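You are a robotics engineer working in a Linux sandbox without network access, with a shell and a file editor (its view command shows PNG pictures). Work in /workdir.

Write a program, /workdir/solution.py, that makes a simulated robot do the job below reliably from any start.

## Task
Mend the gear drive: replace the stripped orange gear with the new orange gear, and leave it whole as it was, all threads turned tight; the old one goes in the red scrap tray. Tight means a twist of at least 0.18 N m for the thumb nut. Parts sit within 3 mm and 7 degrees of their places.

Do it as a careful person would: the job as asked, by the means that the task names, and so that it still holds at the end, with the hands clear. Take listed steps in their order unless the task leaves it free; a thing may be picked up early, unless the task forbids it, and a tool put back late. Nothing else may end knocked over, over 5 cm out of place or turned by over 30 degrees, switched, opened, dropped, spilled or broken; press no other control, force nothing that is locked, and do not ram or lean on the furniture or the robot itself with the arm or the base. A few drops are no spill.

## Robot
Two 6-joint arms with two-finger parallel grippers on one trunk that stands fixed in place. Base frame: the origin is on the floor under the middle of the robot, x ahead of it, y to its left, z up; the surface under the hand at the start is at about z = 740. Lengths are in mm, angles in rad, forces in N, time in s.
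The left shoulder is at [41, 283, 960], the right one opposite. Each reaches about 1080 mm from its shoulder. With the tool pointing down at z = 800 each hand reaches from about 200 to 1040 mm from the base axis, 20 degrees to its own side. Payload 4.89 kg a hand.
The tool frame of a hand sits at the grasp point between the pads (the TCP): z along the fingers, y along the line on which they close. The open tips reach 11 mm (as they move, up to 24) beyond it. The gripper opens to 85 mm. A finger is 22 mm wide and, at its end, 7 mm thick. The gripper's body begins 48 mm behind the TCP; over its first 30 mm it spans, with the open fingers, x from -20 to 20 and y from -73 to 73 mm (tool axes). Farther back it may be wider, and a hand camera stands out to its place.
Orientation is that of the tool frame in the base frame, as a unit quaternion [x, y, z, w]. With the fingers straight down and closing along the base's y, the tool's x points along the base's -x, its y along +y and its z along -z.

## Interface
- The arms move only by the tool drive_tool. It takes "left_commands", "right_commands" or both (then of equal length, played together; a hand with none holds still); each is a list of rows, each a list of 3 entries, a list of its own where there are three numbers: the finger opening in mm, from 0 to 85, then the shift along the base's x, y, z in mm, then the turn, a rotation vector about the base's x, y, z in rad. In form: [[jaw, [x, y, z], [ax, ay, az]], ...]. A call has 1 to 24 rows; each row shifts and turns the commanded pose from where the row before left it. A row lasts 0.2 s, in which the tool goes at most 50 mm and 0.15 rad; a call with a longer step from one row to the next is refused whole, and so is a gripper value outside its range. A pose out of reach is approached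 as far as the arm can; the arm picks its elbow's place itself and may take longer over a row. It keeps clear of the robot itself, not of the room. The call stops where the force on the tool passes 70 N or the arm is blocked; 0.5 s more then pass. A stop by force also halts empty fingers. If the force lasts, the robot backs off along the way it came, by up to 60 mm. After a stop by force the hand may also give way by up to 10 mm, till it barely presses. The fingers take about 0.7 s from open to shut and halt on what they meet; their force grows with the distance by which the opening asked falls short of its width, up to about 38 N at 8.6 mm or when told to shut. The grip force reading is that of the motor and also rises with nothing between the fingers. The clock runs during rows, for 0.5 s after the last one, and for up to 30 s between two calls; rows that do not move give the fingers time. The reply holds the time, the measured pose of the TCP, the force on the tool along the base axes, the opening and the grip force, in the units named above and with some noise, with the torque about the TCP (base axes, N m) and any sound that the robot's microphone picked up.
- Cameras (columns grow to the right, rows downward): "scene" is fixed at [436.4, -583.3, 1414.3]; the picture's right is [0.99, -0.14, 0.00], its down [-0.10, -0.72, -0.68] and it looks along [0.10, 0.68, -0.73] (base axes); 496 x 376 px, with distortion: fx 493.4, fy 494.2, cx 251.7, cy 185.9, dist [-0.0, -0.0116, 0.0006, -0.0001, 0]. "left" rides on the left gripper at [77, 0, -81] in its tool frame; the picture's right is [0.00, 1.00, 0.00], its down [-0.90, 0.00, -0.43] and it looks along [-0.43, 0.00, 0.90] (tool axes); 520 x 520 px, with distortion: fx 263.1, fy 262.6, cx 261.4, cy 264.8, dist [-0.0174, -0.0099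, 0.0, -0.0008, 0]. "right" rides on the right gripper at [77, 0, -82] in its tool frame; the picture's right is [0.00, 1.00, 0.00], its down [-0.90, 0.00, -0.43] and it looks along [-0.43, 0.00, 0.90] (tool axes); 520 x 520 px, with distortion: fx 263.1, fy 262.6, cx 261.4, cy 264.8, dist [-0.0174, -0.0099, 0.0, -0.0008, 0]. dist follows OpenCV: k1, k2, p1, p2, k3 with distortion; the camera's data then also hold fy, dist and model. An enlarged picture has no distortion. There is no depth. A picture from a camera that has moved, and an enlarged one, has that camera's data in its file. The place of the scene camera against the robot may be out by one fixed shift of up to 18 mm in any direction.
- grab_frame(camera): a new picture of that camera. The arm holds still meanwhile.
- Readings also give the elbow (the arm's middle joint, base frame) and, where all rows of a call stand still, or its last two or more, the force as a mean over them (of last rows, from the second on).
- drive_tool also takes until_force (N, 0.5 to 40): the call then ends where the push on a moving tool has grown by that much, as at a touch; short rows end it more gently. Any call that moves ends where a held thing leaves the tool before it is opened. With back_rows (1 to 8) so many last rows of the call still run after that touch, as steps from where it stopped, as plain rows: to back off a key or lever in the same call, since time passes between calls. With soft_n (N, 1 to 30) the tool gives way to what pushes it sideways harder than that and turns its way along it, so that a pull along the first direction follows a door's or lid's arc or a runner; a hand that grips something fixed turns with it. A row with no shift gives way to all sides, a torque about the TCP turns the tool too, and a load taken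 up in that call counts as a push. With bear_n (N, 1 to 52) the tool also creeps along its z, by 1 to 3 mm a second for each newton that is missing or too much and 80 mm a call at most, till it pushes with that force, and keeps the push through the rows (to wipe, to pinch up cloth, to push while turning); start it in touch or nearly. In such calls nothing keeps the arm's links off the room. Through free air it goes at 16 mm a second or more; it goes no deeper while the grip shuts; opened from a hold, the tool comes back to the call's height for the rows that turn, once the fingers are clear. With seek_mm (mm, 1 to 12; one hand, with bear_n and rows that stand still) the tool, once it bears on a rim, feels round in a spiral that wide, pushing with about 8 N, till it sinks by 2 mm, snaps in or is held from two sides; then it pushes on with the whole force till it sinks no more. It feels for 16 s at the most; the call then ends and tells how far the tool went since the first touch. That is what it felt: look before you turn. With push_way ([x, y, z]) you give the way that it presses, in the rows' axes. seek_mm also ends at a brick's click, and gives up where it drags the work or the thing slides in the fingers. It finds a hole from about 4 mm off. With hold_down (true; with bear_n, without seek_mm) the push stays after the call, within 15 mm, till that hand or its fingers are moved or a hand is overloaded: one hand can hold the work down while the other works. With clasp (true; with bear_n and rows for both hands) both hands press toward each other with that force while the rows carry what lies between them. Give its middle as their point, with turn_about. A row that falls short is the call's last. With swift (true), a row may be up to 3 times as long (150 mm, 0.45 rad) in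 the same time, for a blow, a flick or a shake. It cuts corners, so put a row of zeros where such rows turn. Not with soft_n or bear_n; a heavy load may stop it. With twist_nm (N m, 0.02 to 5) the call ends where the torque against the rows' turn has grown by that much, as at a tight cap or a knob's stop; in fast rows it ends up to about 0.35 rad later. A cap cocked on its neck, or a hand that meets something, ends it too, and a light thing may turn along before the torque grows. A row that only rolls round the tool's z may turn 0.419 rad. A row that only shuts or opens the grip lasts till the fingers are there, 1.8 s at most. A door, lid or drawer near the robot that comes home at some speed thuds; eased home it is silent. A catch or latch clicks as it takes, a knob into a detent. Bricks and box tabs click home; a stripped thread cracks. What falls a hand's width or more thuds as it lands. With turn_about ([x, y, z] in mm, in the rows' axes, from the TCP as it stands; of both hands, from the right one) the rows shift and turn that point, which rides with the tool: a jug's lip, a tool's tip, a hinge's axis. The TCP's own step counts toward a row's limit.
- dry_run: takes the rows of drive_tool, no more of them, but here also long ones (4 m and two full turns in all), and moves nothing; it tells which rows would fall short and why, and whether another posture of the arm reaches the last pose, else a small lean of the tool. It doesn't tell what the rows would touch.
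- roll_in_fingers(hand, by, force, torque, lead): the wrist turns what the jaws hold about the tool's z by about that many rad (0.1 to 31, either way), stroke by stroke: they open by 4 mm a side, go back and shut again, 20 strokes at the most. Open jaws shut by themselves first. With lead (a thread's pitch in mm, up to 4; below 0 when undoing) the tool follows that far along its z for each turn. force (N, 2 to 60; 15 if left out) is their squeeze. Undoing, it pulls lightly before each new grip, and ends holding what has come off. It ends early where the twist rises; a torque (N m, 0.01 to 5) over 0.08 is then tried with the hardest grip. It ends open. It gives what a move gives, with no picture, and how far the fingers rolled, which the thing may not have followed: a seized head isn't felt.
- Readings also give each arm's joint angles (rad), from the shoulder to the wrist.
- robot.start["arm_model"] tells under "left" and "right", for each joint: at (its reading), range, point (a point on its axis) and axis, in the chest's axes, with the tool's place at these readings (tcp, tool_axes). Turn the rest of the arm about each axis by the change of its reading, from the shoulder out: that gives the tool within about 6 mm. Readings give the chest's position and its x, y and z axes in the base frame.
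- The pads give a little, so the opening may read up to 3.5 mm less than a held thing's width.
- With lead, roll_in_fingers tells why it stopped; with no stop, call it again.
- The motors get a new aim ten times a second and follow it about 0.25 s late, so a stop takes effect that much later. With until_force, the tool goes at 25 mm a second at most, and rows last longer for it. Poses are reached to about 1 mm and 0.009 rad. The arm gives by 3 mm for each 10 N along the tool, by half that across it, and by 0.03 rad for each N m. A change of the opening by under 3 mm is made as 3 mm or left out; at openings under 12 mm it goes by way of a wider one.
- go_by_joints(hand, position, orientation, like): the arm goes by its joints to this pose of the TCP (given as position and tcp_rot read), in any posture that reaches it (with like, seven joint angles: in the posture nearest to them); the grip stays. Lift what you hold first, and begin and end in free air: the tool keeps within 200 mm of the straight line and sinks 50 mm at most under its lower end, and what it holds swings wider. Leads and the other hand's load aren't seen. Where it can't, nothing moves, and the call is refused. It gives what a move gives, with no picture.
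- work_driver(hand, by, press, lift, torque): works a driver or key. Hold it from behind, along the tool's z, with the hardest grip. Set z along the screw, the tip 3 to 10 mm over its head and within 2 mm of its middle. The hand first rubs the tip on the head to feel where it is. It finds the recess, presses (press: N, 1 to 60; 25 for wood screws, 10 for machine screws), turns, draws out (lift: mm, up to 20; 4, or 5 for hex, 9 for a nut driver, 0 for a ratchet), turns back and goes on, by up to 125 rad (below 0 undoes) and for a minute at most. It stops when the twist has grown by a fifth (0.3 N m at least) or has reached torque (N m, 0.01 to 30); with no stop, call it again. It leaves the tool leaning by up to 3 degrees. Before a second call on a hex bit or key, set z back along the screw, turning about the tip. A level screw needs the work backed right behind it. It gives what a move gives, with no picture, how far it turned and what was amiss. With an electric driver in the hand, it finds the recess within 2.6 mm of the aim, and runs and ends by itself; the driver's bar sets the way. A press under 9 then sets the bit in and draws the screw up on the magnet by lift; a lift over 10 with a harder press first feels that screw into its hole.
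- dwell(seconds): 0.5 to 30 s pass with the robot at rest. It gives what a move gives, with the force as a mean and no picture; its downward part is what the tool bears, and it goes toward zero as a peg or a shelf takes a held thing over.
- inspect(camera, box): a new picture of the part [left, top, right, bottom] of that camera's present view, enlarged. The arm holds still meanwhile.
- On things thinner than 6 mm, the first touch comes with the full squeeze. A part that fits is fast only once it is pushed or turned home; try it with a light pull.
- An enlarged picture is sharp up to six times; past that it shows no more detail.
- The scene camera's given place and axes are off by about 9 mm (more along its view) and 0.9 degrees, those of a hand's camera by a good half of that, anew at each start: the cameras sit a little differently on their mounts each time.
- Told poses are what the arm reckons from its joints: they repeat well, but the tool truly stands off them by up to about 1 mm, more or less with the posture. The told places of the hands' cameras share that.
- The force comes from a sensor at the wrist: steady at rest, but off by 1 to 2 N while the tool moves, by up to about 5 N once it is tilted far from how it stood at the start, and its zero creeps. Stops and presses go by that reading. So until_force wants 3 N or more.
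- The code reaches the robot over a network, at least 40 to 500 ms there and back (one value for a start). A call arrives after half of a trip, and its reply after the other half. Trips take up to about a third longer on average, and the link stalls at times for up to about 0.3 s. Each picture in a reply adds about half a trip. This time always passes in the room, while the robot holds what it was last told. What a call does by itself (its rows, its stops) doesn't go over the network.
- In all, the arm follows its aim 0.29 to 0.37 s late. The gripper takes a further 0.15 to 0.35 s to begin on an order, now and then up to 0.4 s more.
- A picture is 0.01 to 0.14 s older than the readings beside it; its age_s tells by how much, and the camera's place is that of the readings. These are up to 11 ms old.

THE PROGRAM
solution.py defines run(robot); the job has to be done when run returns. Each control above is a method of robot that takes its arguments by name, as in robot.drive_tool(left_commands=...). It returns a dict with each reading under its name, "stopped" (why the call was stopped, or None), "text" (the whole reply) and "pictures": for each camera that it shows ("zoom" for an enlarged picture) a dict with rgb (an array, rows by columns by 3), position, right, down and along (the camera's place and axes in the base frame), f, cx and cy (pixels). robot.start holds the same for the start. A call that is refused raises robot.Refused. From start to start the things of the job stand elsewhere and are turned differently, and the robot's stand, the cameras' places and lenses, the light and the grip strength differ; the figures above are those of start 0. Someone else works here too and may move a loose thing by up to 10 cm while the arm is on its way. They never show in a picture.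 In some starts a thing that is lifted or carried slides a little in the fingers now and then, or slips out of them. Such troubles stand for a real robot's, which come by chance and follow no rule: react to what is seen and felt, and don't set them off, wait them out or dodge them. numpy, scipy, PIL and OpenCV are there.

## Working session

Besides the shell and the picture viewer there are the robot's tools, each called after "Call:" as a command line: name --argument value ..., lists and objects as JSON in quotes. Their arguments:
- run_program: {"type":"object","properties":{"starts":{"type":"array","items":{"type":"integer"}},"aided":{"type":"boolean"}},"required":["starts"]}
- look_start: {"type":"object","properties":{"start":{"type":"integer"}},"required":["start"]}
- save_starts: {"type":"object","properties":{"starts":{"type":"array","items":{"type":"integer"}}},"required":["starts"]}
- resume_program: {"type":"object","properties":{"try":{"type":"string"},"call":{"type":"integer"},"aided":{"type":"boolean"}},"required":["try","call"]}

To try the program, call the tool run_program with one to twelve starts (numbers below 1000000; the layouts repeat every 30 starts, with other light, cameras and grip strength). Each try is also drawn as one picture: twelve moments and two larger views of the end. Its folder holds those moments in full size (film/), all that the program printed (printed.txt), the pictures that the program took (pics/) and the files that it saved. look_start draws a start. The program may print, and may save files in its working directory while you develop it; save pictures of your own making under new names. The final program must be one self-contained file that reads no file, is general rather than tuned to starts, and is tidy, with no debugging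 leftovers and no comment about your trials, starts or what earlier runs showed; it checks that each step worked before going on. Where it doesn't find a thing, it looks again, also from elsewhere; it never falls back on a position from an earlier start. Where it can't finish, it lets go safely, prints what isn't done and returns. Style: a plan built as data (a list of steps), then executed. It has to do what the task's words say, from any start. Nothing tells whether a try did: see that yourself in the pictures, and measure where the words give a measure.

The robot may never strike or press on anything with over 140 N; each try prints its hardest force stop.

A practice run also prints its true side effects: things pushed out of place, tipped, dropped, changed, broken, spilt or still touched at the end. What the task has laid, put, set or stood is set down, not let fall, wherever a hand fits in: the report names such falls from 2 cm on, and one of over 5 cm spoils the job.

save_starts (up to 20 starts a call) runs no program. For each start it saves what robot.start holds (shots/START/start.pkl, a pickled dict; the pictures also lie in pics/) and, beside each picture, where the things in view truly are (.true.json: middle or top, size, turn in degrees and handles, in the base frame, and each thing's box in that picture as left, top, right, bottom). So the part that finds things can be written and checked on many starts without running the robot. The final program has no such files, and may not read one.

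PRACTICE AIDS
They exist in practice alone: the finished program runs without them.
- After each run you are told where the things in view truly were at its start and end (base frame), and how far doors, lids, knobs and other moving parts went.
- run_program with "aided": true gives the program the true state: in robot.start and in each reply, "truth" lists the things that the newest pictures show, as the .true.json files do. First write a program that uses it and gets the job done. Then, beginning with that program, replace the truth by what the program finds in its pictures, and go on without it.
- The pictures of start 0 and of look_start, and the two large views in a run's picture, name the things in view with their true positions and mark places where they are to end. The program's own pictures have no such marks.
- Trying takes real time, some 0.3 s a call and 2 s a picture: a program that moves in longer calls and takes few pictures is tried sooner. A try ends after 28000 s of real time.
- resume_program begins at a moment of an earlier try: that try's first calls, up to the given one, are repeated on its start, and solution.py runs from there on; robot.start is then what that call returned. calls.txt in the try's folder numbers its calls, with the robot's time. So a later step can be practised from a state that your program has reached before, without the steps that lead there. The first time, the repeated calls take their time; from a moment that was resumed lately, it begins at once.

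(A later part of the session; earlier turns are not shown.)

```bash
        part.pose, self.hand.mount_error = pose, error

    def study_drive(self, *names):
        """Measure the drive and note that the named parts are on it."""
        self.drive = None
        self.survey()
        for _ in range(2):
            for part in map(self.parts.get, names):
                part.pose = self.drive * Pose((0, part.along, part.home_top))
            self.look_at_drive()

    def unscrew(self, name):
        """Turn a nut until it sits loose on its stud."""
        nut = self.parts[name]
        grip_height = TIGHT_NUT_TOP + 11.5
        self.straddle(nut, grip_height)
        spare = 3
        for count in range(16):
            if self.stroke(nut, 1, grip_height + min(0.7 * count, 5.0)):
                raise Trouble(f"the {name} does not turn")
            if self.nut_top(nut) > LOOSE_NUT_TOP - 0.8:
                if spare == 0:
                    break
                spare -= 1
        else:
            raise Trouble(f"the {name} does not come up")
        self.hand.grip(NUT.opening)
        self.nut_top(nut)
        self.rise()
        self.hand.drive(self.hand.roll_rows(-self.hand.yaw))

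    def lay_aside(self, name):
        part = self.parts[name]
        if self.carried is not part:
            self.survey()
            self.find(part)
            if not self.on_drive(part) and abs(part.pose.t[2] - self.floor - part.kind.thickness) < 2:
                return
        self.take(part)
        self.put_on_board()
        self.hand.jaw = OPEN
        self.find(part)

    def look_at_tray(self):
        """Measure the tray from straight above."""
        for attempt in range(3):
            if self.tray is None:
                self.survey()
            if self.tray is not None:
                self.travel(Pose.level(self.tray[0][0] + 45, self.tray[0][1], self.floor + 150), rest=1)
                self.tray = ColourMap(self.hand.whole_view(), self.floor + TRAY_RIM, 1.0).tray(self.map.places(self.board))
                trace("tray", self.tray)
            if self.tray is not None:
                return
        raise Trouble("the scrap tray is nowhere to be seen")

    def in_tray(self, part):
        return np.linalg.norm(part.pose.t[:2] - self.tray[0]) < 35 and part.pose.t[2] < self.floor + TRAY_RIM

    def scrap(self, name):
        part = self.parts[name]
        self.take(part)
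        self.look_at_tray()
        middle, direction = self.tray
        hand = Pose.level(0, 0, 0, nearest(direction + np.pi / 2, np.pi, 0.1))
        hand = Pose.level(*middle, self.floor + TRAY_FLOOR + part.kind.thickness, (hand * self.held).yaw) * self.held.inverse()
        self.set_down(hand, self.floor + TRAY_FLOOR)
        self.check_scrapped(name)

    def check_scrapped(self, name):
        part = self.parts[name]
        self.hand.jaw = OPEN
        self.find(part)
        self.look_at_tray()
        if not self.in_tray(part):
            raise Trouble(f"the {name} is not in the tray")

    def seat(self, part):
        """Where a part comes to rest when it is put on its peg or studs."""
        return self.drive * Pose.level(0, part.along, part.rest_top, self.mesh_yaw if part.kind is NEW_GEAR else 0.0)

    def put_on(self, name):
        """Put a part on its peg or studs. It is let go only once it is seen to be right down."""
        part, hand = self.parts[name], self.hand
        kind = part.kind
        entry = (PEG_TOP if kind is NEW_GEAR else STUD_TOP) - (part.rest_top - kind.thickness)
        self.take(part)
        for aside in ((0, 0), (0, 0), (1, 0), (-1, 0), (0, 1), (0, -1)):
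            self.look_at_drive()
            seat = self.seat(part).nudged([*aside, 0, 0, 0, 0])
            yaw = 0.0 if kind is NUT else self.drive.yaw + np.pi / 2
            self.travel(self.hand_for(seat, yaw))
            self.lower(self.hand_for(seat, yaw).t[2] + entry + 6)
            self.look_in_hand()
            if self.held.t[2] < part_depth_limit(kind) or abs(self.held.t[0]) > 8:
                trace("badly held")
            target = self.hand_for(seat, hand.yaw)
            hand.settle(target.raised(entry + 2.5), kind.span)
            trace("settled", hand.pose, target)
            hand.feel(-entry - 5, 2)
            proud = self.look_in_hand().t[2] - seat.t[2]
            trace("proud", name, proud, hand.pose, target)
            if proud < 1.3:
                self.release()
                part.pose = part.pose.at_height(seat.t[2])
                if kind is not NUT:
                    self.rise()
                    self.check_fitted(name)
                return
            hand.feel(entry + 4 - proud, 4, force=8)
        raise Trouble(f"the {name} does not go on")

    def screw_down(self, name):
        """Run a nut down its stud until it is snug on the strip."""
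        nut = self.parts[name]
        grip_height = TIGHT_NUT_TOP + 12.5
        self.straddle(nut, grip_height + 2)
        top, stalls = self.nut_top(nut), 0
        for _ in range(20):
            stopped = self.stroke(nut, -1, max(grip_height, top + 9), twist_nm=SNUG)
            top = self.nut_top(nut)
            if stopped and top < TIGHT_NUT_TOP + 0.8:
                return
            stalls = stalls + 1 if stopped else 0
            if stalls == 2:
                self.stroke(nut, 1, max(grip_height, top + 9))
                stalls = 0
        raise Trouble(f"the {name} does not go down")

    def tighten(self, name):
        """Turn a nut slowly until it withstands the tightening twist."""
        nut, hand = self.parts[name], self.hand
        if hand.pose.t[2] > self.floor + TIGHT_NUT_TOP + 25:
            self.straddle(nut, TIGHT_NUT_TOP + 12)
        for _ in range(8):
            hand.grip(38)
            self.nut_top(nut)
            self.wind_back(nut, -1, TIGHT_NUT_TOP + 12, swing=1.0)
            hand.grip(10)
            before = hand.yaw
            stopped = hand.play(hand.roll_rows(-0.9, pace=0.04), twist_nm=TIGHT)
            top = self.nut_top(nut)
            trace("tighten", stopped, (before - hand.yaw) / DEG, top)
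            if stopped and "twist" in stopped and top < TIGHT_NUT_TOP + 0.8:
                hand.grip(NUT.opening)
                self.rise()
                return
        raise Trouble(f"the {name} does not get tight")

    def check_fitted(self, *names):
        """See that parts are in their places on the drive."""
        self.hand.jaw = OPEN
        views = self.look_at_drive()
        for part in map(self.parts.get, names):
            home = self.drive * Pose.level(0, part.along, part.home_top, self.mesh_yaw if part.kind is NEW_GEAR else 0.0)
            pose = locate(views, part.kind, home, 5.0, spread=2 * DEG if part.kind is STRIP else np.inf)
            trace("fitted", part.name, pose and home.inverse() * pose)
            if pose is None or np.linalg.norm(pose.t - home.t) > 2.5 or pose.tilt > 4 * DEG or \
                    (part.kind is STRIP and abs((home.inverse() * pose).yaw) > 3 * DEG):
                raise Trouble(f"the {part.name} is not in its place")
            part.pose = pose

    def withdraw(self):
        self.rise()
        self.hand.jaw = OPEN
        self.travel(Pose.level(self.hand.pose.t[0] - 60, self.hand.pose.t[1], self.floor + OVERVIEW))

    # ---- when something goes wrong

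    def recover(self):
        """Get the hand clear after a trouble, keeping hold of what it still has."""
        try:
            self.hand.read(self.robot.dwell(seconds=0.5))
            self.check_hold()
        except Trouble:
            pass
        if self.carried is None:
            self.hand.play(self.hand.grip_row(min(OPEN, self.hand.gap + 10)))
        if self.hand.pose.t[2] < self.carry_height - 3:
            self.hand.feel(self.carry_height - self.hand.pose.t[2], 5, force=10)

    def give_up(self):
        """Put down what is held, and clear the hand."""
        for action in (self.put_on_board, self.put_on_board, self.put_down_here):
            if self.carried is not None:
                try:
                    action()
                except (Trouble, self.robot.Refused):
                    self.recover()
        try:
            self.withdraw()
        except (Trouble, self.robot.Refused) as trouble:
            print(f"The hand is not clear: {trouble}")

    def put_down_here(self):
        self.hand.feel(self.floor - self.hand.pose.t[2], 3)
        self.release()


def part_depth_limit(kind):
    return -40


# Each step: what it is for, the method that does it, and the parts it is about.
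PLAN = [
    ("move the left hand out of the way", Job.clear_left_hand, ()),
    ("find the new gear", Job.find_roughly, ("new gear",)),
    ("feel the height of the board", Job.feel_board, ()),
    ("calibrate the hand's camera", Job.calibrate, ("new gear",)),
    ("measure the drive", Job.study_drive, ("first nut", "second nut", "strip", "old gear")),
    ("unscrew the first nut", Job.unscrew, ("first nut",)),
    ("lay the first nut aside", Job.lay_aside, ("first nut",)),
    ("unscrew the second nut", Job.unscrew, ("second nut",)),
    ("lay the second nut aside", Job.lay_aside, ("second nut",)),
    ("lay the strip aside", Job.lay_aside, ("strip",)),
    ("put the stripped gear in the scrap tray", Job.scrap, ("old gear",)),
    ("put the new gear on its peg", Job.put_on, ("new gear",)),
    ("put the strip back", Job.put_on, ("strip",)),
    ("put the second nut on its stud", Job.put_on, ("second nut",)),
    ("screw the second nut down", Job.screw_down, ("second nut",)),
    ("tighten the second nut", Job.tighten, ("second nut",)),
    ("put the first nut on its stud", Job.put_on, ("first nut",)),
    ("screw the first nut down", Job.screw_down, ("first nut",)),
    ("tighten the first nut", Job.tighten, ("first nut",)),
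    ("check that the drive is whole", Job.check_fitted, ("strip", "first nut", "second nut")),
    ("check that the stripped gear lies in the tray", Job.check_scrapped, ("old gear",)),
    ("draw the hand clear", Job.withdraw, ()),
]
ATTEMPTS = 5


def run(robot):
    job = Job(robot)
    for number, (purpose, action, names) in enumerate(PLAN):
        for _ in range(ATTEMPTS):
            try:
                trace("step", purpose)
                action(job, *names)
                break
            except (Trouble, robot.Refused) as trouble:
                print(f"Trouble while trying to {purpose}: {trouble}")
                job.recover()
        else:
            job.give_up()
            print("Not done: " + "; ".join(step[0] for step in PLAN[number:]))
            return
    print("The drive is mended and the stripped gear lies in the scrap tray.")
EOF
cat > p9_dev.py <<'EOF'


# ---- development only
import json, traceback
LOG = open("trace.txt", "w")
STATE = {}
def fmt(x):
    if isinstance(x, Pose): return "(%.1f %.1f %.1f y%.1f l%.1f,%.1f)" % (*x.t, x.yaw / DEG, *(x.lean[:2] / DEG))
    if isinstance(x, Kind): return {id(NUT): "nut", id(STRIP): "strip", id(NEW_GEAR): "new", id(OLD_GEAR): "old"}[id(x)]
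    if isinstance(x, Job): return "drive %s tray %s" % (fmt(x.drive), fmt(x.tray))
    if isinstance(x, (float, np.floating)): return "%.2f" % x
    if isinstance(x, (tuple, np.ndarray)): return "[" + " ".join(map(fmt, x)) + "]"
    return str(x)
def trace(*a):
    LOG.write("%d %.0f " % (STATE.get("n", 0), STATE.get("t", 0)) + " ".join(map(fmt, a)) + "\n"); LOG.flush()
class Spy:
    def __init__(self, robot): self.r = robot; self.start = robot.start; self.Refused = robot.Refused
    def __getattr__(self, name):
        def call(**kw):
            STATE["n"] = STATE.get("n", 0) + 1
            o = getattr(self.r, name)(**kw); STATE["t"] = o.get("clock", STATE.get("t", 0))
            if o.get("stopped"): trace("  stop:", o["stopped"], o.get("right_force"), o.get("right_moment"), o.get("right_position"))
            if name == "drive_tool":
                for l in o["text"].split("\n"):
                    if l and not l.startswith(("left", "right", "chest", "clock", "stopped")): trace("  text:", l)
            return o
        return call
_run, _print = run, print
def print(*a): trace("!!", *a); _print(int(STATE.get("t", 0)), *a)
def run(robot):
    try: _run(Spy(robot))
    except Exception: print(traceback.format_exc()[-1200:])
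EOF
cat > build.sh <<'EOF'
#!/bin/bash
# build.sh dev|final [extra file]
cd /workdir/dev
cat p1_geom.py p2_vision.py p2b_map.py p3_hand.py p4_parts.py p5_job.py > all.py
if [ "$1" = dev ]; then cat all.py p9_dev.py $2 > ../solution.py; else python - <<'PY'
import re
s=open('all.py').read()
s=re.sub(r'(?m)^ *trace\(.*\)\n','',s)
open('../solution.py','w').write(s)
PY
fi
cd /tmp && python -m py_compile /workdir/solution.py && wc -l /workdir/solution.py
EOF
chmod +x build.sh; ./build.sh dev; python -m pyflakes ../solution.py 2>&1 | head
```

```text
1226 /workdir/solution.py
python3.13: No module named pyflakes
```

```bash
cd /workdir/dev; ls -la; cat build.sh; wc -l p*.py; cat p1_geom.py p2_vision.py
```

```text
total 16808
drwxr-xr-x 2 agent agent    4096 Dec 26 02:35 .
drwxr-xr-x 8 agent agent    4096 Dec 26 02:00 ..
-rw-r--r-- 1 agent agent     496 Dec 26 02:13 a1.py
-rw-r--r-- 1 agent agent    1806 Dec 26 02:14 a2.py
-rw-r--r-- 1 agent agent     423 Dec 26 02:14 a3.py
-rw-r--r-- 1 agent agent    1247 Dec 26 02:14 a4.py
-rw-r--r-- 1 agent agent    2341 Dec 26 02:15 a5.py
-rw-r--r-- 1 agent agent     632 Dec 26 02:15 a6.py
-rw-r--r-- 1 agent agent   11556 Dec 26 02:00 aided1.py
-rw-r--r-- 1 agent agent   57197 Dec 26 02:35 all.py
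-rw-r--r-- 1 agent agent    3029 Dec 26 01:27 base.py
-rwxr-xr-x 1 agent agent     428 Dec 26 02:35 build.sh
-rw-r--r-- 1 agent agent    1195 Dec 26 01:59 data.py
-rw-r--r-- 1 agent agent     990 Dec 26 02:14 fix.pkl
-rw-r--r-- 1 agent agent 2409328 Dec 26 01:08 m0.png
-rw-r--r-- 1 agent agent 2359022 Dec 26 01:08 m1.png
-rw-r--r-- 1 agent agent 2332122 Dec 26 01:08 m2.png
-rw-r--r-- 1 agent agent 2284590 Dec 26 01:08 m3.png
-rw-r--r-- 1 agent agent 2352828 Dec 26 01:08 m4.png
-rw-r--r-- 1 agent agent     654 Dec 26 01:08 mont.py
-rw-r--r-- 1 agent agent    3833 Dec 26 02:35 p1_geom.py
-rw-r--r-- 1 agent agent    7640 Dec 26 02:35 p2_vision.py
-rw-r--r-- 1 agent agent    3755 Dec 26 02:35 p2b_map.py
-rw-r--r-- 1 agent agent    5413 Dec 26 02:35 p3_hand.py
-rw-r--r-- 1 agent agent    3834 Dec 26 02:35 p4_parts.py
-rw-r--r-- 1 agent agent   32722 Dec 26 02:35 p5_job.py
-rw-r--r-- 1 agent agent    1588 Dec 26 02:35 p9_dev.py
-rw-r--r-- 1 agent agent     567 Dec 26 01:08 summ.py
-rw-r--r-- 1 agent agent     706 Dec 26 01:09 summ2.py
-rw-r--r-- 1 agent agent 1799592 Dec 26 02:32 t.png
-rw-r--r-- 1 agent agent    1629 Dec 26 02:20 t0.py
-rw-r--r-- 1 agent agent     568 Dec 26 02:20 t1.py
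-rw-r--r-- 1 agent agent 3416719 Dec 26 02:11 t2.png
-rw-r--r-- 1 agent agent     644 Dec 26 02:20 t2.py
-rw-r--r-- 1 agent agent     563 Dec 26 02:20 t3.py
-rw-r--r-- 1 agent agent    1216 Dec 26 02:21 t4.py
-rw-r--r-- 1 agent agent     769 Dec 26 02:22 t5.py
-rw-r--r-- 1 agent agent    1811 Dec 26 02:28 t6.py
-rw-r--r-- 1 agent agent    1736 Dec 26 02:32 t7.py
-rw-r--r-- 1 agent agent     638 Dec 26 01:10 tile.py
-rw-r--r-- 1 agent agent    6450 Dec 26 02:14 v0.py
#!/bin/bash
# build.sh dev|final [extra file]
cd /workdir/dev
cat p1_geom.py p2_vision.py p2b_map.py p3_hand.py p4_parts.py p5_job.py > all.py
if [ "$1" = dev ]; then cat all.py p9_dev.py $2 > ../solution.py; else python - <<'PY'
import re
s=open('all.py').read()
s=re.sub(r'(?m)^ *trace\(.*\)\n','',s)
open('../solution.py','w').write(s)
PY
fi
cd /tmp && python -m py_compile /workdir/solution.py && wc -l /workdir/solution.py
  115 p1_geom.py
  136 p2_vision.py
   71 p2b_map.py
  121 p3_hand.py
   86 p4_parts.py
  665 p5_job.py
   32 p9_dev.py
 1226 total
"""Mend the gear drive with the right hand, guided by that hand's camera.

Lengths are in mm and angles in rad. The job is the list PLAN at the end of this file.
"""
from dataclasses import dataclass

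import cv2
import numpy as np
from scipy.spatial.transform import Rotation

UP = np.array([0.0, 0.0, 1.0])
DEG = np.pi / 180


class Trouble(Exception):
    """A step did not work out."""


# ---------------------------------------------------------------- geometry

def turned(vector):
    return Rotation.from_rotvec(vector).as_matrix()


def unit(v):
    return v / np.linalg.norm(v, axis=-1, keepdims=True)


def nearest(angle, period, wanted):
    """The angle that equals `angle`, give or take whole periods, and lies nearest to `wanted`."""
    return angle + period * np.round((wanted - angle) / period)


class Pose:
    """A place and an orientation."""

    def __init__(self, t=(0, 0, 0), axes=np.eye(3)):
        self.t = np.array(t, float)
        self.axes = np.array(axes, float)

    @classmethod
    def level(cls, x, y, z, yaw=0.0):
        return cls((x, y, z), turned(yaw * UP))

    def __mul__(self, other):
        return Pose(self.at(other.t), self.axes @ other.axes)

    def inverse(self):
        return Pose(-self.t @ self.axes, self.axes.T)

    def at(self, points):
        return np.asarray(points, float) @ self.axes.T + self.t

    def raised(self, rise):
        return Pose(self.t + rise * UP, self.axes)

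    def at_height(self, z):
        return self.raised(z - self.t[2])

    def nudged(self, change):
        """Shifted along and turned about the parent frame's axes."""
        return Pose(self.t + change[:3], turned(change[3:6]) @ self.axes)

    @property
    def yaw(self):
        return np.arctan2(self.axes[1, 0] - self.axes[0, 1], self.axes[0, 0] + self.axes[1, 1])

    @property
    def lean(self):
        """The turn that is left beside the yaw, as a rotation vector."""
        return Rotation.from_matrix(self.axes @ turned(-self.yaw * UP)).as_rotvec()

    @property
    def tilt(self):
        return np.linalg.norm(self.lean)


# An outline is an array of edge points, each with its place, its normal and its tangent.

def outline(points, normals):
    return np.stack([points, normals, np.cross(UP, normals)], axis=1)


def polygon(corners, z=0.0, spacing=1.5):
    corners = np.array([(x, y, z) for x, y in corners], float)
    points, normals = [], []
    for a, b in zip(corners, np.roll(corners, -1, axis=0)):
        count = max(1, round(np.linalg.norm(b - a) / spacing))
        points += [a + (b - a) * (k + 0.5) / count for k in range(count)]
        normals += [np.cross(unit(b - a), UP)] * count
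    return outline(np.array(points), np.array(normals))


def rectangle(half_x, half_y, y=0.0, z=0.0, spacing=1.5):
    corners = [(-half_x, y - half_y), (half_x, y - half_y), (half_x, y + half_y), (-half_x, y + half_y)]
    return polygon(corners, z, spacing)


def circle(radius, y=0.0, z=0.0, count=24):
    angles = np.arange(count) * 2 * np.pi / count
    normals = np.stack([np.cos(angles), np.sin(angles), 0 * angles], axis=1)
    return outline([0, y, z] + radius * normals, normals)


def gear_outline(teeth):
    """The rim of a module 4 gear with a tooth on its x axis."""
    flank = [(2 * teeth - 4.56, 3.0), (2 * teeth - 0.2, 2.42), (2 * teeth + 3.48, 1.12)]
    tooth = np.array([(r, -w, 0) for r, w in flank] + [(r, w, 0) for r, w in flank[::-1]])
    return polygon(np.vstack([tooth @ turned(2 * np.pi * k / teeth * UP).T for k in range(teeth)])[:, :2])


def post_sides(radius, y, heights, eye):
    """The two lines that bound an upright cylinder as it is seen from `eye`."""
    side = unit(np.cross(UP, np.array([0, y, 0]) - eye))
    return np.array([[[0, y, z] + sign * radius * side, sign * side, UP] for z in heights for sign in (-1, 1)])


# ---------------------------------------------------------------- vision

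FIXED = 1e-5


class View:
    """An enlarged picture, which is free of distortion, and the pose of its camera."""

    def __init__(self, picture, mount_error):
        self.told = Pose(picture["position"], np.array([picture[k] for k in ("right", "down", "along")]).T)
        self.camera = self.told * mount_error
        self.focal = picture["f"]
        self.centre = np.array([picture["cx"], picture["cy"]])
        self.rgb = np.asarray(picture["rgb"], np.float32)
        self.smooth = cv2.GaussianBlur(self.rgb, (0, 0), 0.8)

    def pixel_size(self, point):
        return max((point - self.camera.t) @ self.camera.axes[:, 2], 30.0) / self.focal

    def sample(self, points, image):
        """The image's values at a 2-D array of points in space, and which of those are in view."""
        seen = (points - self.camera.t) @ self.camera.axes
        uv = (self.focal * seen[..., :2] / np.maximum(seen[..., 2:], 1.0) + self.centre).astype(np.float32)
        inside = ((uv > 2) & (uv < np.array(image.shape[1::-1]) - 3)).all(axis=-1)
        return cv2.remap(image, uv[..., 0], uv[..., 1], cv2.INTER_LINEAR, borderMode=cv2.BORDER_REPLICATE), inside

    def plan_view(self, plane, cells_x, cells_y, cell):
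        """The picture redrawn on a plane, for so many cells to either side of its origin."""
        x, y = np.meshgrid(np.arange(-cells_x, cells_x + 1), np.arange(-cells_y, cells_y + 1))
        image = cv2.GaussianBlur(self.rgb, (0, 0), max(0.8, 0.8 * cell / self.pixel_size(plane.t)))
        return self.sample(plane.at(cell * np.stack([x, y, 0 * x], axis=-1)), image)


def edge_field(image, inside):
    """Thinned edges as the cosine and sine of twice their direction; faint ones count nearly in full."""
    gx, gy = (cv2.Sobel(image, cv2.CV_32F, *order) / 8 for order in ((1, 0), (0, 1)))
    angle = np.arctan2((2 * gx * gy).sum(axis=2), (gx * gx - gy * gy).sum(axis=2)) / 2
    size = np.sqrt((gx * gx + gy * gy).sum(axis=2))
    x, y = np.meshgrid(*(np.arange(n, dtype=np.float32) for n in size.shape[::-1]))
    ridge = inside.copy()
    for sign in (-1, 1):
        ridge &= size >= cv2.remap(size, x + sign * np.cos(angle), y + sign * np.sin(angle), cv2.INTER_LINEAR)
    grain = 2.5 * np.percentile(size[inside], 25) + 0.1 if inside.any() else 1.0
    weight = ridge * size ** 4 / (size ** 4 + np.float32(grain) ** 4)
    return np.stack([weight * np.cos(2 * angle), weight * np.sin(2 * angle)], axis=-1)


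def match(views, shape, plane, reach, yaws, cell, avoid=()):
    """Where a flat outline agrees best with the edges within `reach` of the plane's origin: (score, pose).

    The places in `avoid` are left out.
    """
    size = int(np.linalg.norm(shape[:, 0], axis=1).max() / cell) + 2
    cells_x, cells_y = (np.broadcast_to(reach, 2) / cell).astype(int)
    field, cover = 0, 0
    for view in views:
        image, inside = view.plan_view(plane, cells_x + size, cells_y + size, cell)
        field, cover = field + edge_field(image, inside), cover + inside
    field = cv2.GaussianBlur((field / np.maximum(cover, 1)[..., None]).astype(np.float32), (0, 0), 1.2) * 3.0
    best = (-np.inf, plane)
    for yaw in yaws:
        points, normals, _ = (shape @ turned(yaw * UP).T).transpose(1, 0, 2)
        columns, rows = np.round(points[:, :2] / cell).astype(int).T + size
        doubled = 2 * np.arctan2(normals[:, 1], normals[:, 0])
        stencil = np.zeros((2 * size + 1, 2 * size + 1, 2), np.float32)
        np.add.at(stencil, (rows, columns), np.stack([np.cos(doubled), np.sin(doubled)], axis=1) / len(shape))
        score = cv2.matchTemplate(field, stencil, cv2.TM_CCORR)
        for place in avoid:
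            centre = plane.inverse().at(place)[:2] / cell + (cells_x, cells_y)
            cv2.circle(score, tuple(int(c) for c in centre), int(15 / cell), 0.0, -1)
        row, column = np.unravel_index(score.argmax(), score.shape)
        if score[row, column] > best[0]:
            best = (score[row, column], plane * Pose.level((column - cells_x) * cell, (row - cells_y) * cell, 0, yaw))
    return best


def find_edges(view, shape, pose, reach):
    """Look for an edge along each normal of the posed outline.

    Gives the points, how far along its normal each one's edge lies (NaN for none), the normal of the
    plane through that edge and the camera, and the distance to that plane.
    """
    points, normals, tangents = (shape @ pose.axes.T).transpose(1, 0, 2)
    points = points + pose.t
    pace = 0.7 * view.pixel_size(points.mean(axis=0))
    steps = np.arange(-int(reach / pace) - 3, int(reach / pace) + 4) * pace
    lines = points[:, None] + steps[:, None] * normals[:, None]
    samples = [view.sample(lines + along * tangents[:, None], view.smooth) for along in (-0.3, -0.1, 0.1, 0.3)]
    colour = np.mean([values for values, _ in samples], axis=0)
    slope = np.linalg.norm(colour[:, 2:] - colour[:, :-2], axis=2)
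    before, here, after = slope[:, :-2], slope[:, 1:-1], slope[:, 2:]
    merit = ((here >= before) & (here > after) & (here > 1.5)) * np.sqrt(here) * np.exp(-(steps[2:-2] / reach) ** 2)
    pick = (np.arange(len(points)), merit.argmax(axis=1))
    bend = np.minimum(before[pick] - 2 * here[pick] + after[pick], -1e-6)
    offsets = steps[2:-2][pick[1]] + pace * (before[pick] - after[pick]) / (2 * bend)
    offsets[(merit[pick] == 0) | ~samples[0][1].all(axis=1)] = np.nan
    planes = unit(np.cross(tangents, points + offsets[:, None] * normals - view.camera.t))
    return points, offsets, planes, offsets * (planes * normals).sum(axis=1)


def fit(views, shape, pose, freedom, reaches=(1.2, 0.8, 0.5, 0.4), mount=None):
    """Fit an outline's pose to the edges in the views.

    `shape` is an outline, or makes one for a given place of the eye. `freedom` tells how far the six
    numbers of the pose may be off. With `mount`, the camera's mounting error is fitted too. Gives the pose,
    the share of the points in view that lie on an edge, and the mounting error.
    """
    stiffness = 1 / np.r_[freedom, [FIXED] * 6 if mount is None else [5, 5, 5, 0.02, 0.02, 0.02]] ** 2
    change = np.zeros(12)
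    for reach in reaches:
        now = pose.nudged(change)
        rows, gaps = [], []
        for view in views:
            if mount is not None:
                view.camera = view.told * mount.nudged(change[6:])
            edges = shape(now.inverse().at(view.camera.t)) if callable(shape) else shape
            edges = edges[view.sample(now.at(edges[:, :1]), view.smooth)[1][:, 0]]
            if len(edges):
                points, _, planes, gap = find_edges(view, edges, now, reach)
                rows.append(np.hstack([planes, np.cross(points - now.t, planes), -planes @ view.told.axes,
                                       -np.cross(points - view.camera.t, planes) @ view.told.axes]))
                gaps.append(gap)
        if not rows:
            return pose, 0.0, mount
        rows, gaps = np.vstack(rows), np.concatenate(gaps)
        found = ~np.isnan(gaps)
        rows, gaps, step = rows[found], gaps[found], np.zeros(12)
        for shrink in 0.8 ** np.arange(8):
            weights = (1 + ((gaps - rows @ step) / max(0.3 * reach * shrink, 0.08)) ** 2) ** -1.5 / 0.3 ** 2
            step = np.linalg.solve(rows.T @ (rows * weights[:, None]) + np.diag(stiffness),
                                   rows.T @ (weights * gaps) - stiffness * change)
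        change += step
    support = (np.abs(gaps - rows @ step) < 0.15).sum() / len(found)
    return pose.nudged(change), support, None if mount is None else mount.nudged(change[6:])
```

```bash
cd /workdir/dev; cat p2b_map.py p3_hand.py p4_parts.py
```

```text
class ColourMap:
    """What a picture from above shows on a level plane, sorted by colour."""

    def __init__(self, view, z, cell):
        eye = view.camera.t
        height = eye[2] - z
        self.cell = cell
        plane = Pose.level(eye[0] + 0.1 * height, eye[1], z)
        counts = (np.array([0.56, 1.15]) * height / cell).astype(int)
        self.corner = plane.t[:2] - counts * cell
        image, self.inside = view.plan_view(plane, *counts, cell)
        grey = self.inside & (np.ptp(image, axis=2) < 0.25 * image.max(axis=2))
        if grey.any():
            image = image * image[grey].mean() / image[grey].mean(axis=0)
        self.hue, self.saturation, self.value = cv2.cvtColor(image.astype(np.float32), cv2.COLOR_RGB2HSV).transpose(2, 0, 1)

    def cells(self, points):
        return np.round((np.asarray(points)[..., :2] - self.corner) / self.cell).astype(np.int32)

    def places(self, mask):
        return np.argwhere(mask)[:, ::-1] * self.cell + self.corner

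    def read(self, layer, points):
        columns, rows = np.moveaxis(self.cells(points), -1, 0)
        return layer[rows.clip(0, layer.shape[0] - 1), columns.clip(0, layer.shape[1] - 1)]

    def covered_by(self, points, margin=0.0):
        """The cells within `margin` of the points' convex hull."""
        mask = np.zeros(self.inside.shape, np.uint8)
        cv2.fillConvexPoly(mask, cv2.convexHull(self.cells(points)), 1)
        return self.room(mask == 0) <= margin

    def room(self, free):
        """How far each cell lies from the nearest one that is not free."""
        return cv2.distanceTransform(free.astype(np.uint8), cv2.DIST_L2, 5) * self.cell

    def coloured(self, hue, spread):
        near = np.abs((self.hue - hue + 180) % 360 - 180) < spread
        return self.inside & near & (self.saturation > 0.35) & (self.value > 45)

    def patches(self, mask, thinnest):
        """The connected patches of a mask, largest first, without what is thinner than so many mm."""
        brush = np.ones((int(thinnest / self.cell) | 1,) * 2, np.uint8)
        count, labels, stats, _ = cv2.connectedComponentsWithStats(
            cv2.morphologyEx(mask.astype(np.uint8), cv2.MORPH_OPEN, brush))
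        return [labels == k for k in sorted(range(1, count), key=lambda k: -stats[k, cv2.CC_STAT_AREA])[:6]]

    def board(self):
        """The cells of the black board, and those of them that something stands on."""
        grey = self.inside & (self.saturation < 0.3)
        levels = self.value[grey].clip(0, 255).astype(np.uint8)
        if len(levels) < 1000:
            raise Trouble("the board is not in view")
        split = cv2.threshold(levels, 0, 255, cv2.THRESH_OTSU)[0]
        dark = np.median(levels[levels <= split])
        even = cv2.morphologyEx(self.value, cv2.MORPH_GRADIENT, np.ones((3, 3))) < 0.22 * self.value
        patches = self.patches(grey & even & (self.value < (dark + 2 * split) / 3), 14)
        if not patches or patches[0].sum() * self.cell ** 2 < 40000:
            raise Trouble("the board is not in view")
        board = self.covered_by(self.places(patches[0]))
        return board, board & (((self.saturation > 0.3) & (self.value > 45)) | (self.value > split))

    def tray(self, area):
        """The middle of the red tray, within or next to an area, and the direction of its longer side."""
        for patch in self.patches(self.coloured(0, 14) & self.covered_by(area, 70), 3):
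            middle, sides, angle = cv2.minAreaRect(self.places(patch).astype(np.float32))
            if 92 < min(sides) < 125 and 103 < max(sides) < 135 and patch.sum() * self.cell ** 2 > 0.55 * np.prod(sides):
                return np.array(middle), angle * DEG + (sides[1] > sides[0]) * np.pi / 2
        return None


# ---------------------------------------------------------------- the hand

OPEN = 85.0
STILL = [0.0, 0.0, 0.0]
STROKE = 288 * DEG      # eight flats of a nut, well within the wrist's range


def tip_reach(opening):
    """How far the finger tips reach beyond the TCP."""
    return np.sqrt(57.5 ** 2 - (opening / 2 - 5.5) ** 2) - 33.0


class Hand:
    """The right hand and its camera. Its pose is level when the fingers point down and close along y."""

    def __init__(self, robot):
        self.robot = robot
        self.jaw = OPEN
        self.read(robot.start)
        self.mount_error = Pose()
        self.wide = View(robot.start["pictures"]["right"], self.mount_error)
        self.mount = self.pose.inverse() * self.wide.told

    def read(self, reply):
        joints = reply["right_joint angles"]
        self.pose = Pose(reply["right_position"], Rotation.from_quat(reply["right_tcp_rot"]).as_matrix() * [-1, 1, -1])
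        self.heading = joints[0]    # the yaw at which the wrist stands in the middle of its range
        self.yaw = nearest(self.pose.yaw, 2 * np.pi, joints[0] - joints[-1])
        self.gap = reply["right_finger_gap"]

    def play(self, rows, **options):
        """Run the rows. Gives why they were stopped, or None."""
        for first in range(0, len(rows), 24):
            reply = self.robot.drive_tool(right_commands=rows[first:first + 24], **options)
            self.read(reply)
            if reply["stopped"]:
                return reply["stopped"]
        return None

    def drive(self, rows):
        stopped = self.play(rows)
        if stopped:
            raise Trouble(f"the arm was stopped ({stopped})")

    def rows_along(self, *poses, pace=40.0):
        """Rows that lead from here through the poses, never turning the wrist past its end."""
        rows, start, start_yaw = [], self.pose, self.yaw
        for end in poses:
            end_yaw = nearest(end.yaw, 2 * np.pi, self.heading)
            shift, swing, tip = end.t - start.t, end_yaw - start_yaw, end.lean - start.lean
            count = int(max(np.linalg.norm(shift) / pace, (abs(swing) + np.linalg.norm(tip)) / 0.135)) + 1
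            axes = [turned(start.lean + tip * s) @ turned((start_yaw + swing * s) * UP) for s in np.linspace(0, 1, count + 1)]
            rows += [[self.jaw, (shift / count).tolist(), Rotation.from_matrix(b @ a.T).as_rotvec().tolist()]
                     for a, b in zip(axes, axes[1:])]
            start, start_yaw = end, end_yaw
        return rows

    def rest(self, count):
        return [[self.jaw, STILL, STILL]] * count

    def move(self, *poses, pace=40.0, rest=0):
        self.drive(self.rows_along(*poses, pace=pace) + self.rest(rest))

    def settle(self, pose, span=0.0):
        """Come to a pose more exactly than one move does; `span` is the half length of what is held.

        The arm does not follow very small steps, so each correction goes with a short hop.
        """
        for _ in range(6):
            ends = [[-span, 0, 0], [span, 0, 0]]
            error = np.linalg.norm((self.pose.at(ends) - pose.at(ends))[:, :2], axis=1).max()
            if error < 0.4 + span / 400 and abs(self.pose.t[2] - pose.t[2]) < 1.0:
                return
            self.move(pose.raised(4), pose, rest=2)
        if error > 2.5:
            raise Trouble("the arm does not reach its place")

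    def feel(self, rise, pace, force=5.0):
        """Go straight up or down until something is touched. Tells whether it was."""
        count = int(abs(rise) / pace) + 1
        return bool(self.play([[self.jaw, [0, 0, rise / count], STILL]] * count, until_force=force))

    def roll_rows(self, angle, rise=0.0, pace=0.41):
        count = int(abs(angle) / pace) + 1
        return [[self.jaw, [0, 0, rise / count], [0, 0, angle / count]]] * count

    def grip_row(self, opening):
        self.jaw = float(opening)
        return self.rest(1)

    def grip(self, opening):
        self.drive(self.grip_row(opening))

    def reaches(self, pose, above):
        """Whether the arm can go to a height above the pose and come down to it."""
        rows = [[self.jaw, STILL, [0, 0, nearest(pose.yaw, 2 * np.pi, self.heading) - self.yaw]],
                [self.jaw, (pose.at_height(above).t - self.pose.t).tolist(), (pose.lean - self.pose.lean).tolist()],
                [self.jaw, [0, 0, pose.t[2] - above], STILL]]
        return "fall short" not in self.robot.dry_run(right_commands=rows)["text"]

    def picture(self, box):
        reply = self.robot.inspect(camera="right", box=[int(side) for side in box])
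        return View(reply["pictures"]["zoom"], self.mount_error)

    def whole_view(self):
        return self.picture([0, 0, *self.wide.rgb.shape[1::-1]])

    def zoom(self, point, half):
        """An enlarged picture of what lies within `half` mm of a point."""
        size = min(self.wide.rgb.shape[:2])
        seen = (self.pose * self.mount * self.mount_error).inverse().at(point)
        depth = max(seen[2], 30.0)
        half = np.clip(self.wide.focal * half * np.linalg.norm(seen) / depth ** 2, size / 12, size / 2)
        middle = np.clip(self.wide.centre + self.wide.focal * seen[:2] / depth, half, size - half)
        return self.picture([*(middle - half), *(middle + half)])

    def pose_in(self, view):
        """Where the hand stood when it took a picture."""
        return view.told * self.mount.inverse()


# ---------------------------------------------------------------- the drive and its parts

# The drive's frame has its origin on the board under the drive's middle; y runs from the blue gear to the green.
BLUE_PEG, ORANGE_PEG, GREEN_PEG = -46.45, 4.3, 47.1
STUDS = (-92.0, 92.0)
GEAR_TOP, POST_TOP, STRIP_TOP, PEG_TOP, STUD_TOP = 39.0, 42.0, 47.0, 48.0, 59.0
TIGHT_NUT_TOP, LOOSE_NUT_TOP = 62.0, 67.8
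PITCH = 1.0
TRAY_FLOOR, TRAY_RIM = 4.0, 24.0

PEG_TIPS = np.vstack([circle(1.5, y, PEG_TOP, 16) for y in (BLUE_PEG, ORANGE_PEG, GREEN_PEG)])
POSTS = np.vstack([rectangle(13, 11, y, POST_TOP) for y in STUDS])


def stud_outline(y, eye):
    return np.vstack([circle(2.05, y, STUD_TOP, 16), post_sides(3.0, y, np.arange(STRIP_TOP + 2, STUD_TOP - 2), eye)])


@dataclass(frozen=True)
class Kind:
    """What a sort of part looks like and how it is gripped. Its frame sits in the middle of its top face."""
    outline: np.ndarray
    thickness: float
    period: float           # the turn after which it looks the same
    least_score: float      # of a match that counts
    grip_yaw: float         # of the hand against the part
    grip_period: float
    gaps: tuple             # what the fingers read when they hold it
    opening: float
    cell: float             # of the plan view in which it is matched

    @property
    def radius(self):
        return np.linalg.norm(self.outline[:, 0], axis=1).max()

    @property
    def span(self):
        """How far its outer holes lie from its middle."""
        return STUDS[1] if self is STRIP else 0.0

    def yaws(self, cell, spread=np.inf):
        """The turns to try in a match, up to `spread` to either side."""
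        spread = min(spread, self.period / 2)
        return np.linspace(-spread, spread, int(spread * self.radius / cell) + 2)


ORANGE_GEAR = np.vstack([gear_outline(12), circle(3.5)])
DECAGON = polygon([(14 * np.cos(k * 36 * DEG), 14 * np.sin(k * 36 * DEG)) for k in range(10)])
STRIP_HOLES = np.vstack([circle(3.75, y) for y in (*STUDS, BLUE_PEG, ORANGE_PEG, GREEN_PEG)])

NEW_GEAR = Kind(ORANGE_GEAR, 9.0, 30 * DEG, 0.45, 15 * DEG, 30 * DEG, (50, 57), 68.0, 0.4)
OLD_GEAR = Kind(ORANGE_GEAR, 9.0, 30 * DEG, 0.28, 90 * DEG, 180 * DEG, (37, 58), 68.0, 0.4)
NUT = Kind(np.vstack([DECAGON, circle(3.33, count=36)]), 15.0, 36 * DEG, 0.42, 4.5 * DEG, 36 * DEG, (23, 30), 42.0, 0.35)
STRIP = Kind(np.vstack([rectangle(10, 106, spacing=3), STRIP_HOLES]), 5.0, 360 * DEG, 0.42, 90 * DEG, 180 * DEG,
             (17, 23), 32.0, 0.6)


@dataclass
class Part:
    name: str
    kind: Kind
    along: float            # its place along the drive
    home_top: float         # its top when it is fitted, above the board
    rest_top: float         # its top when it is merely put on its peg or stud
    pose: Pose = None       # where it was last seen lying


def locate(views, kind, guess, reach, rises=(0.0,), spread=np.inf):
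    """The pose of a part near a guess, or None. `rises` are the heights to try, counted from the guess."""
    yaws = kind.yaws(kind.cell, spread)
    if kind is STRIP and spread < np.inf:
        yaws = np.r_[yaws, yaws + np.pi]
    score, pose = max((match(views, kind.outline, guess * Pose((0, 0, rise)), reach, yaws, kind.cell) for rise in rises),
                      key=lambda found: found[0])
    pose, support, _ = fit(views, kind.outline, pose, [3, 3, 3, 0.06, 0.06, 0.1], (2.0, 1.2, 0.8, 0.5, 0.4))
    trace("locate", kind, score, support, pose)
    return pose if score > kind.least_score and support > 0.55 else None


def whole_teeth(view, pose):
    """How many teeth an orange gear still has."""
    gaps = find_edges(view, gear_outline(12), pose, 0.5)[3].reshape(12, -1)
    outer = np.linalg.norm(gear_outline(12)[:gaps.shape[1], 0], axis=1) > 23
    return ((np.abs(gaps[:, outer]) < 0.25).mean(axis=1) > 0.6).sum()
```

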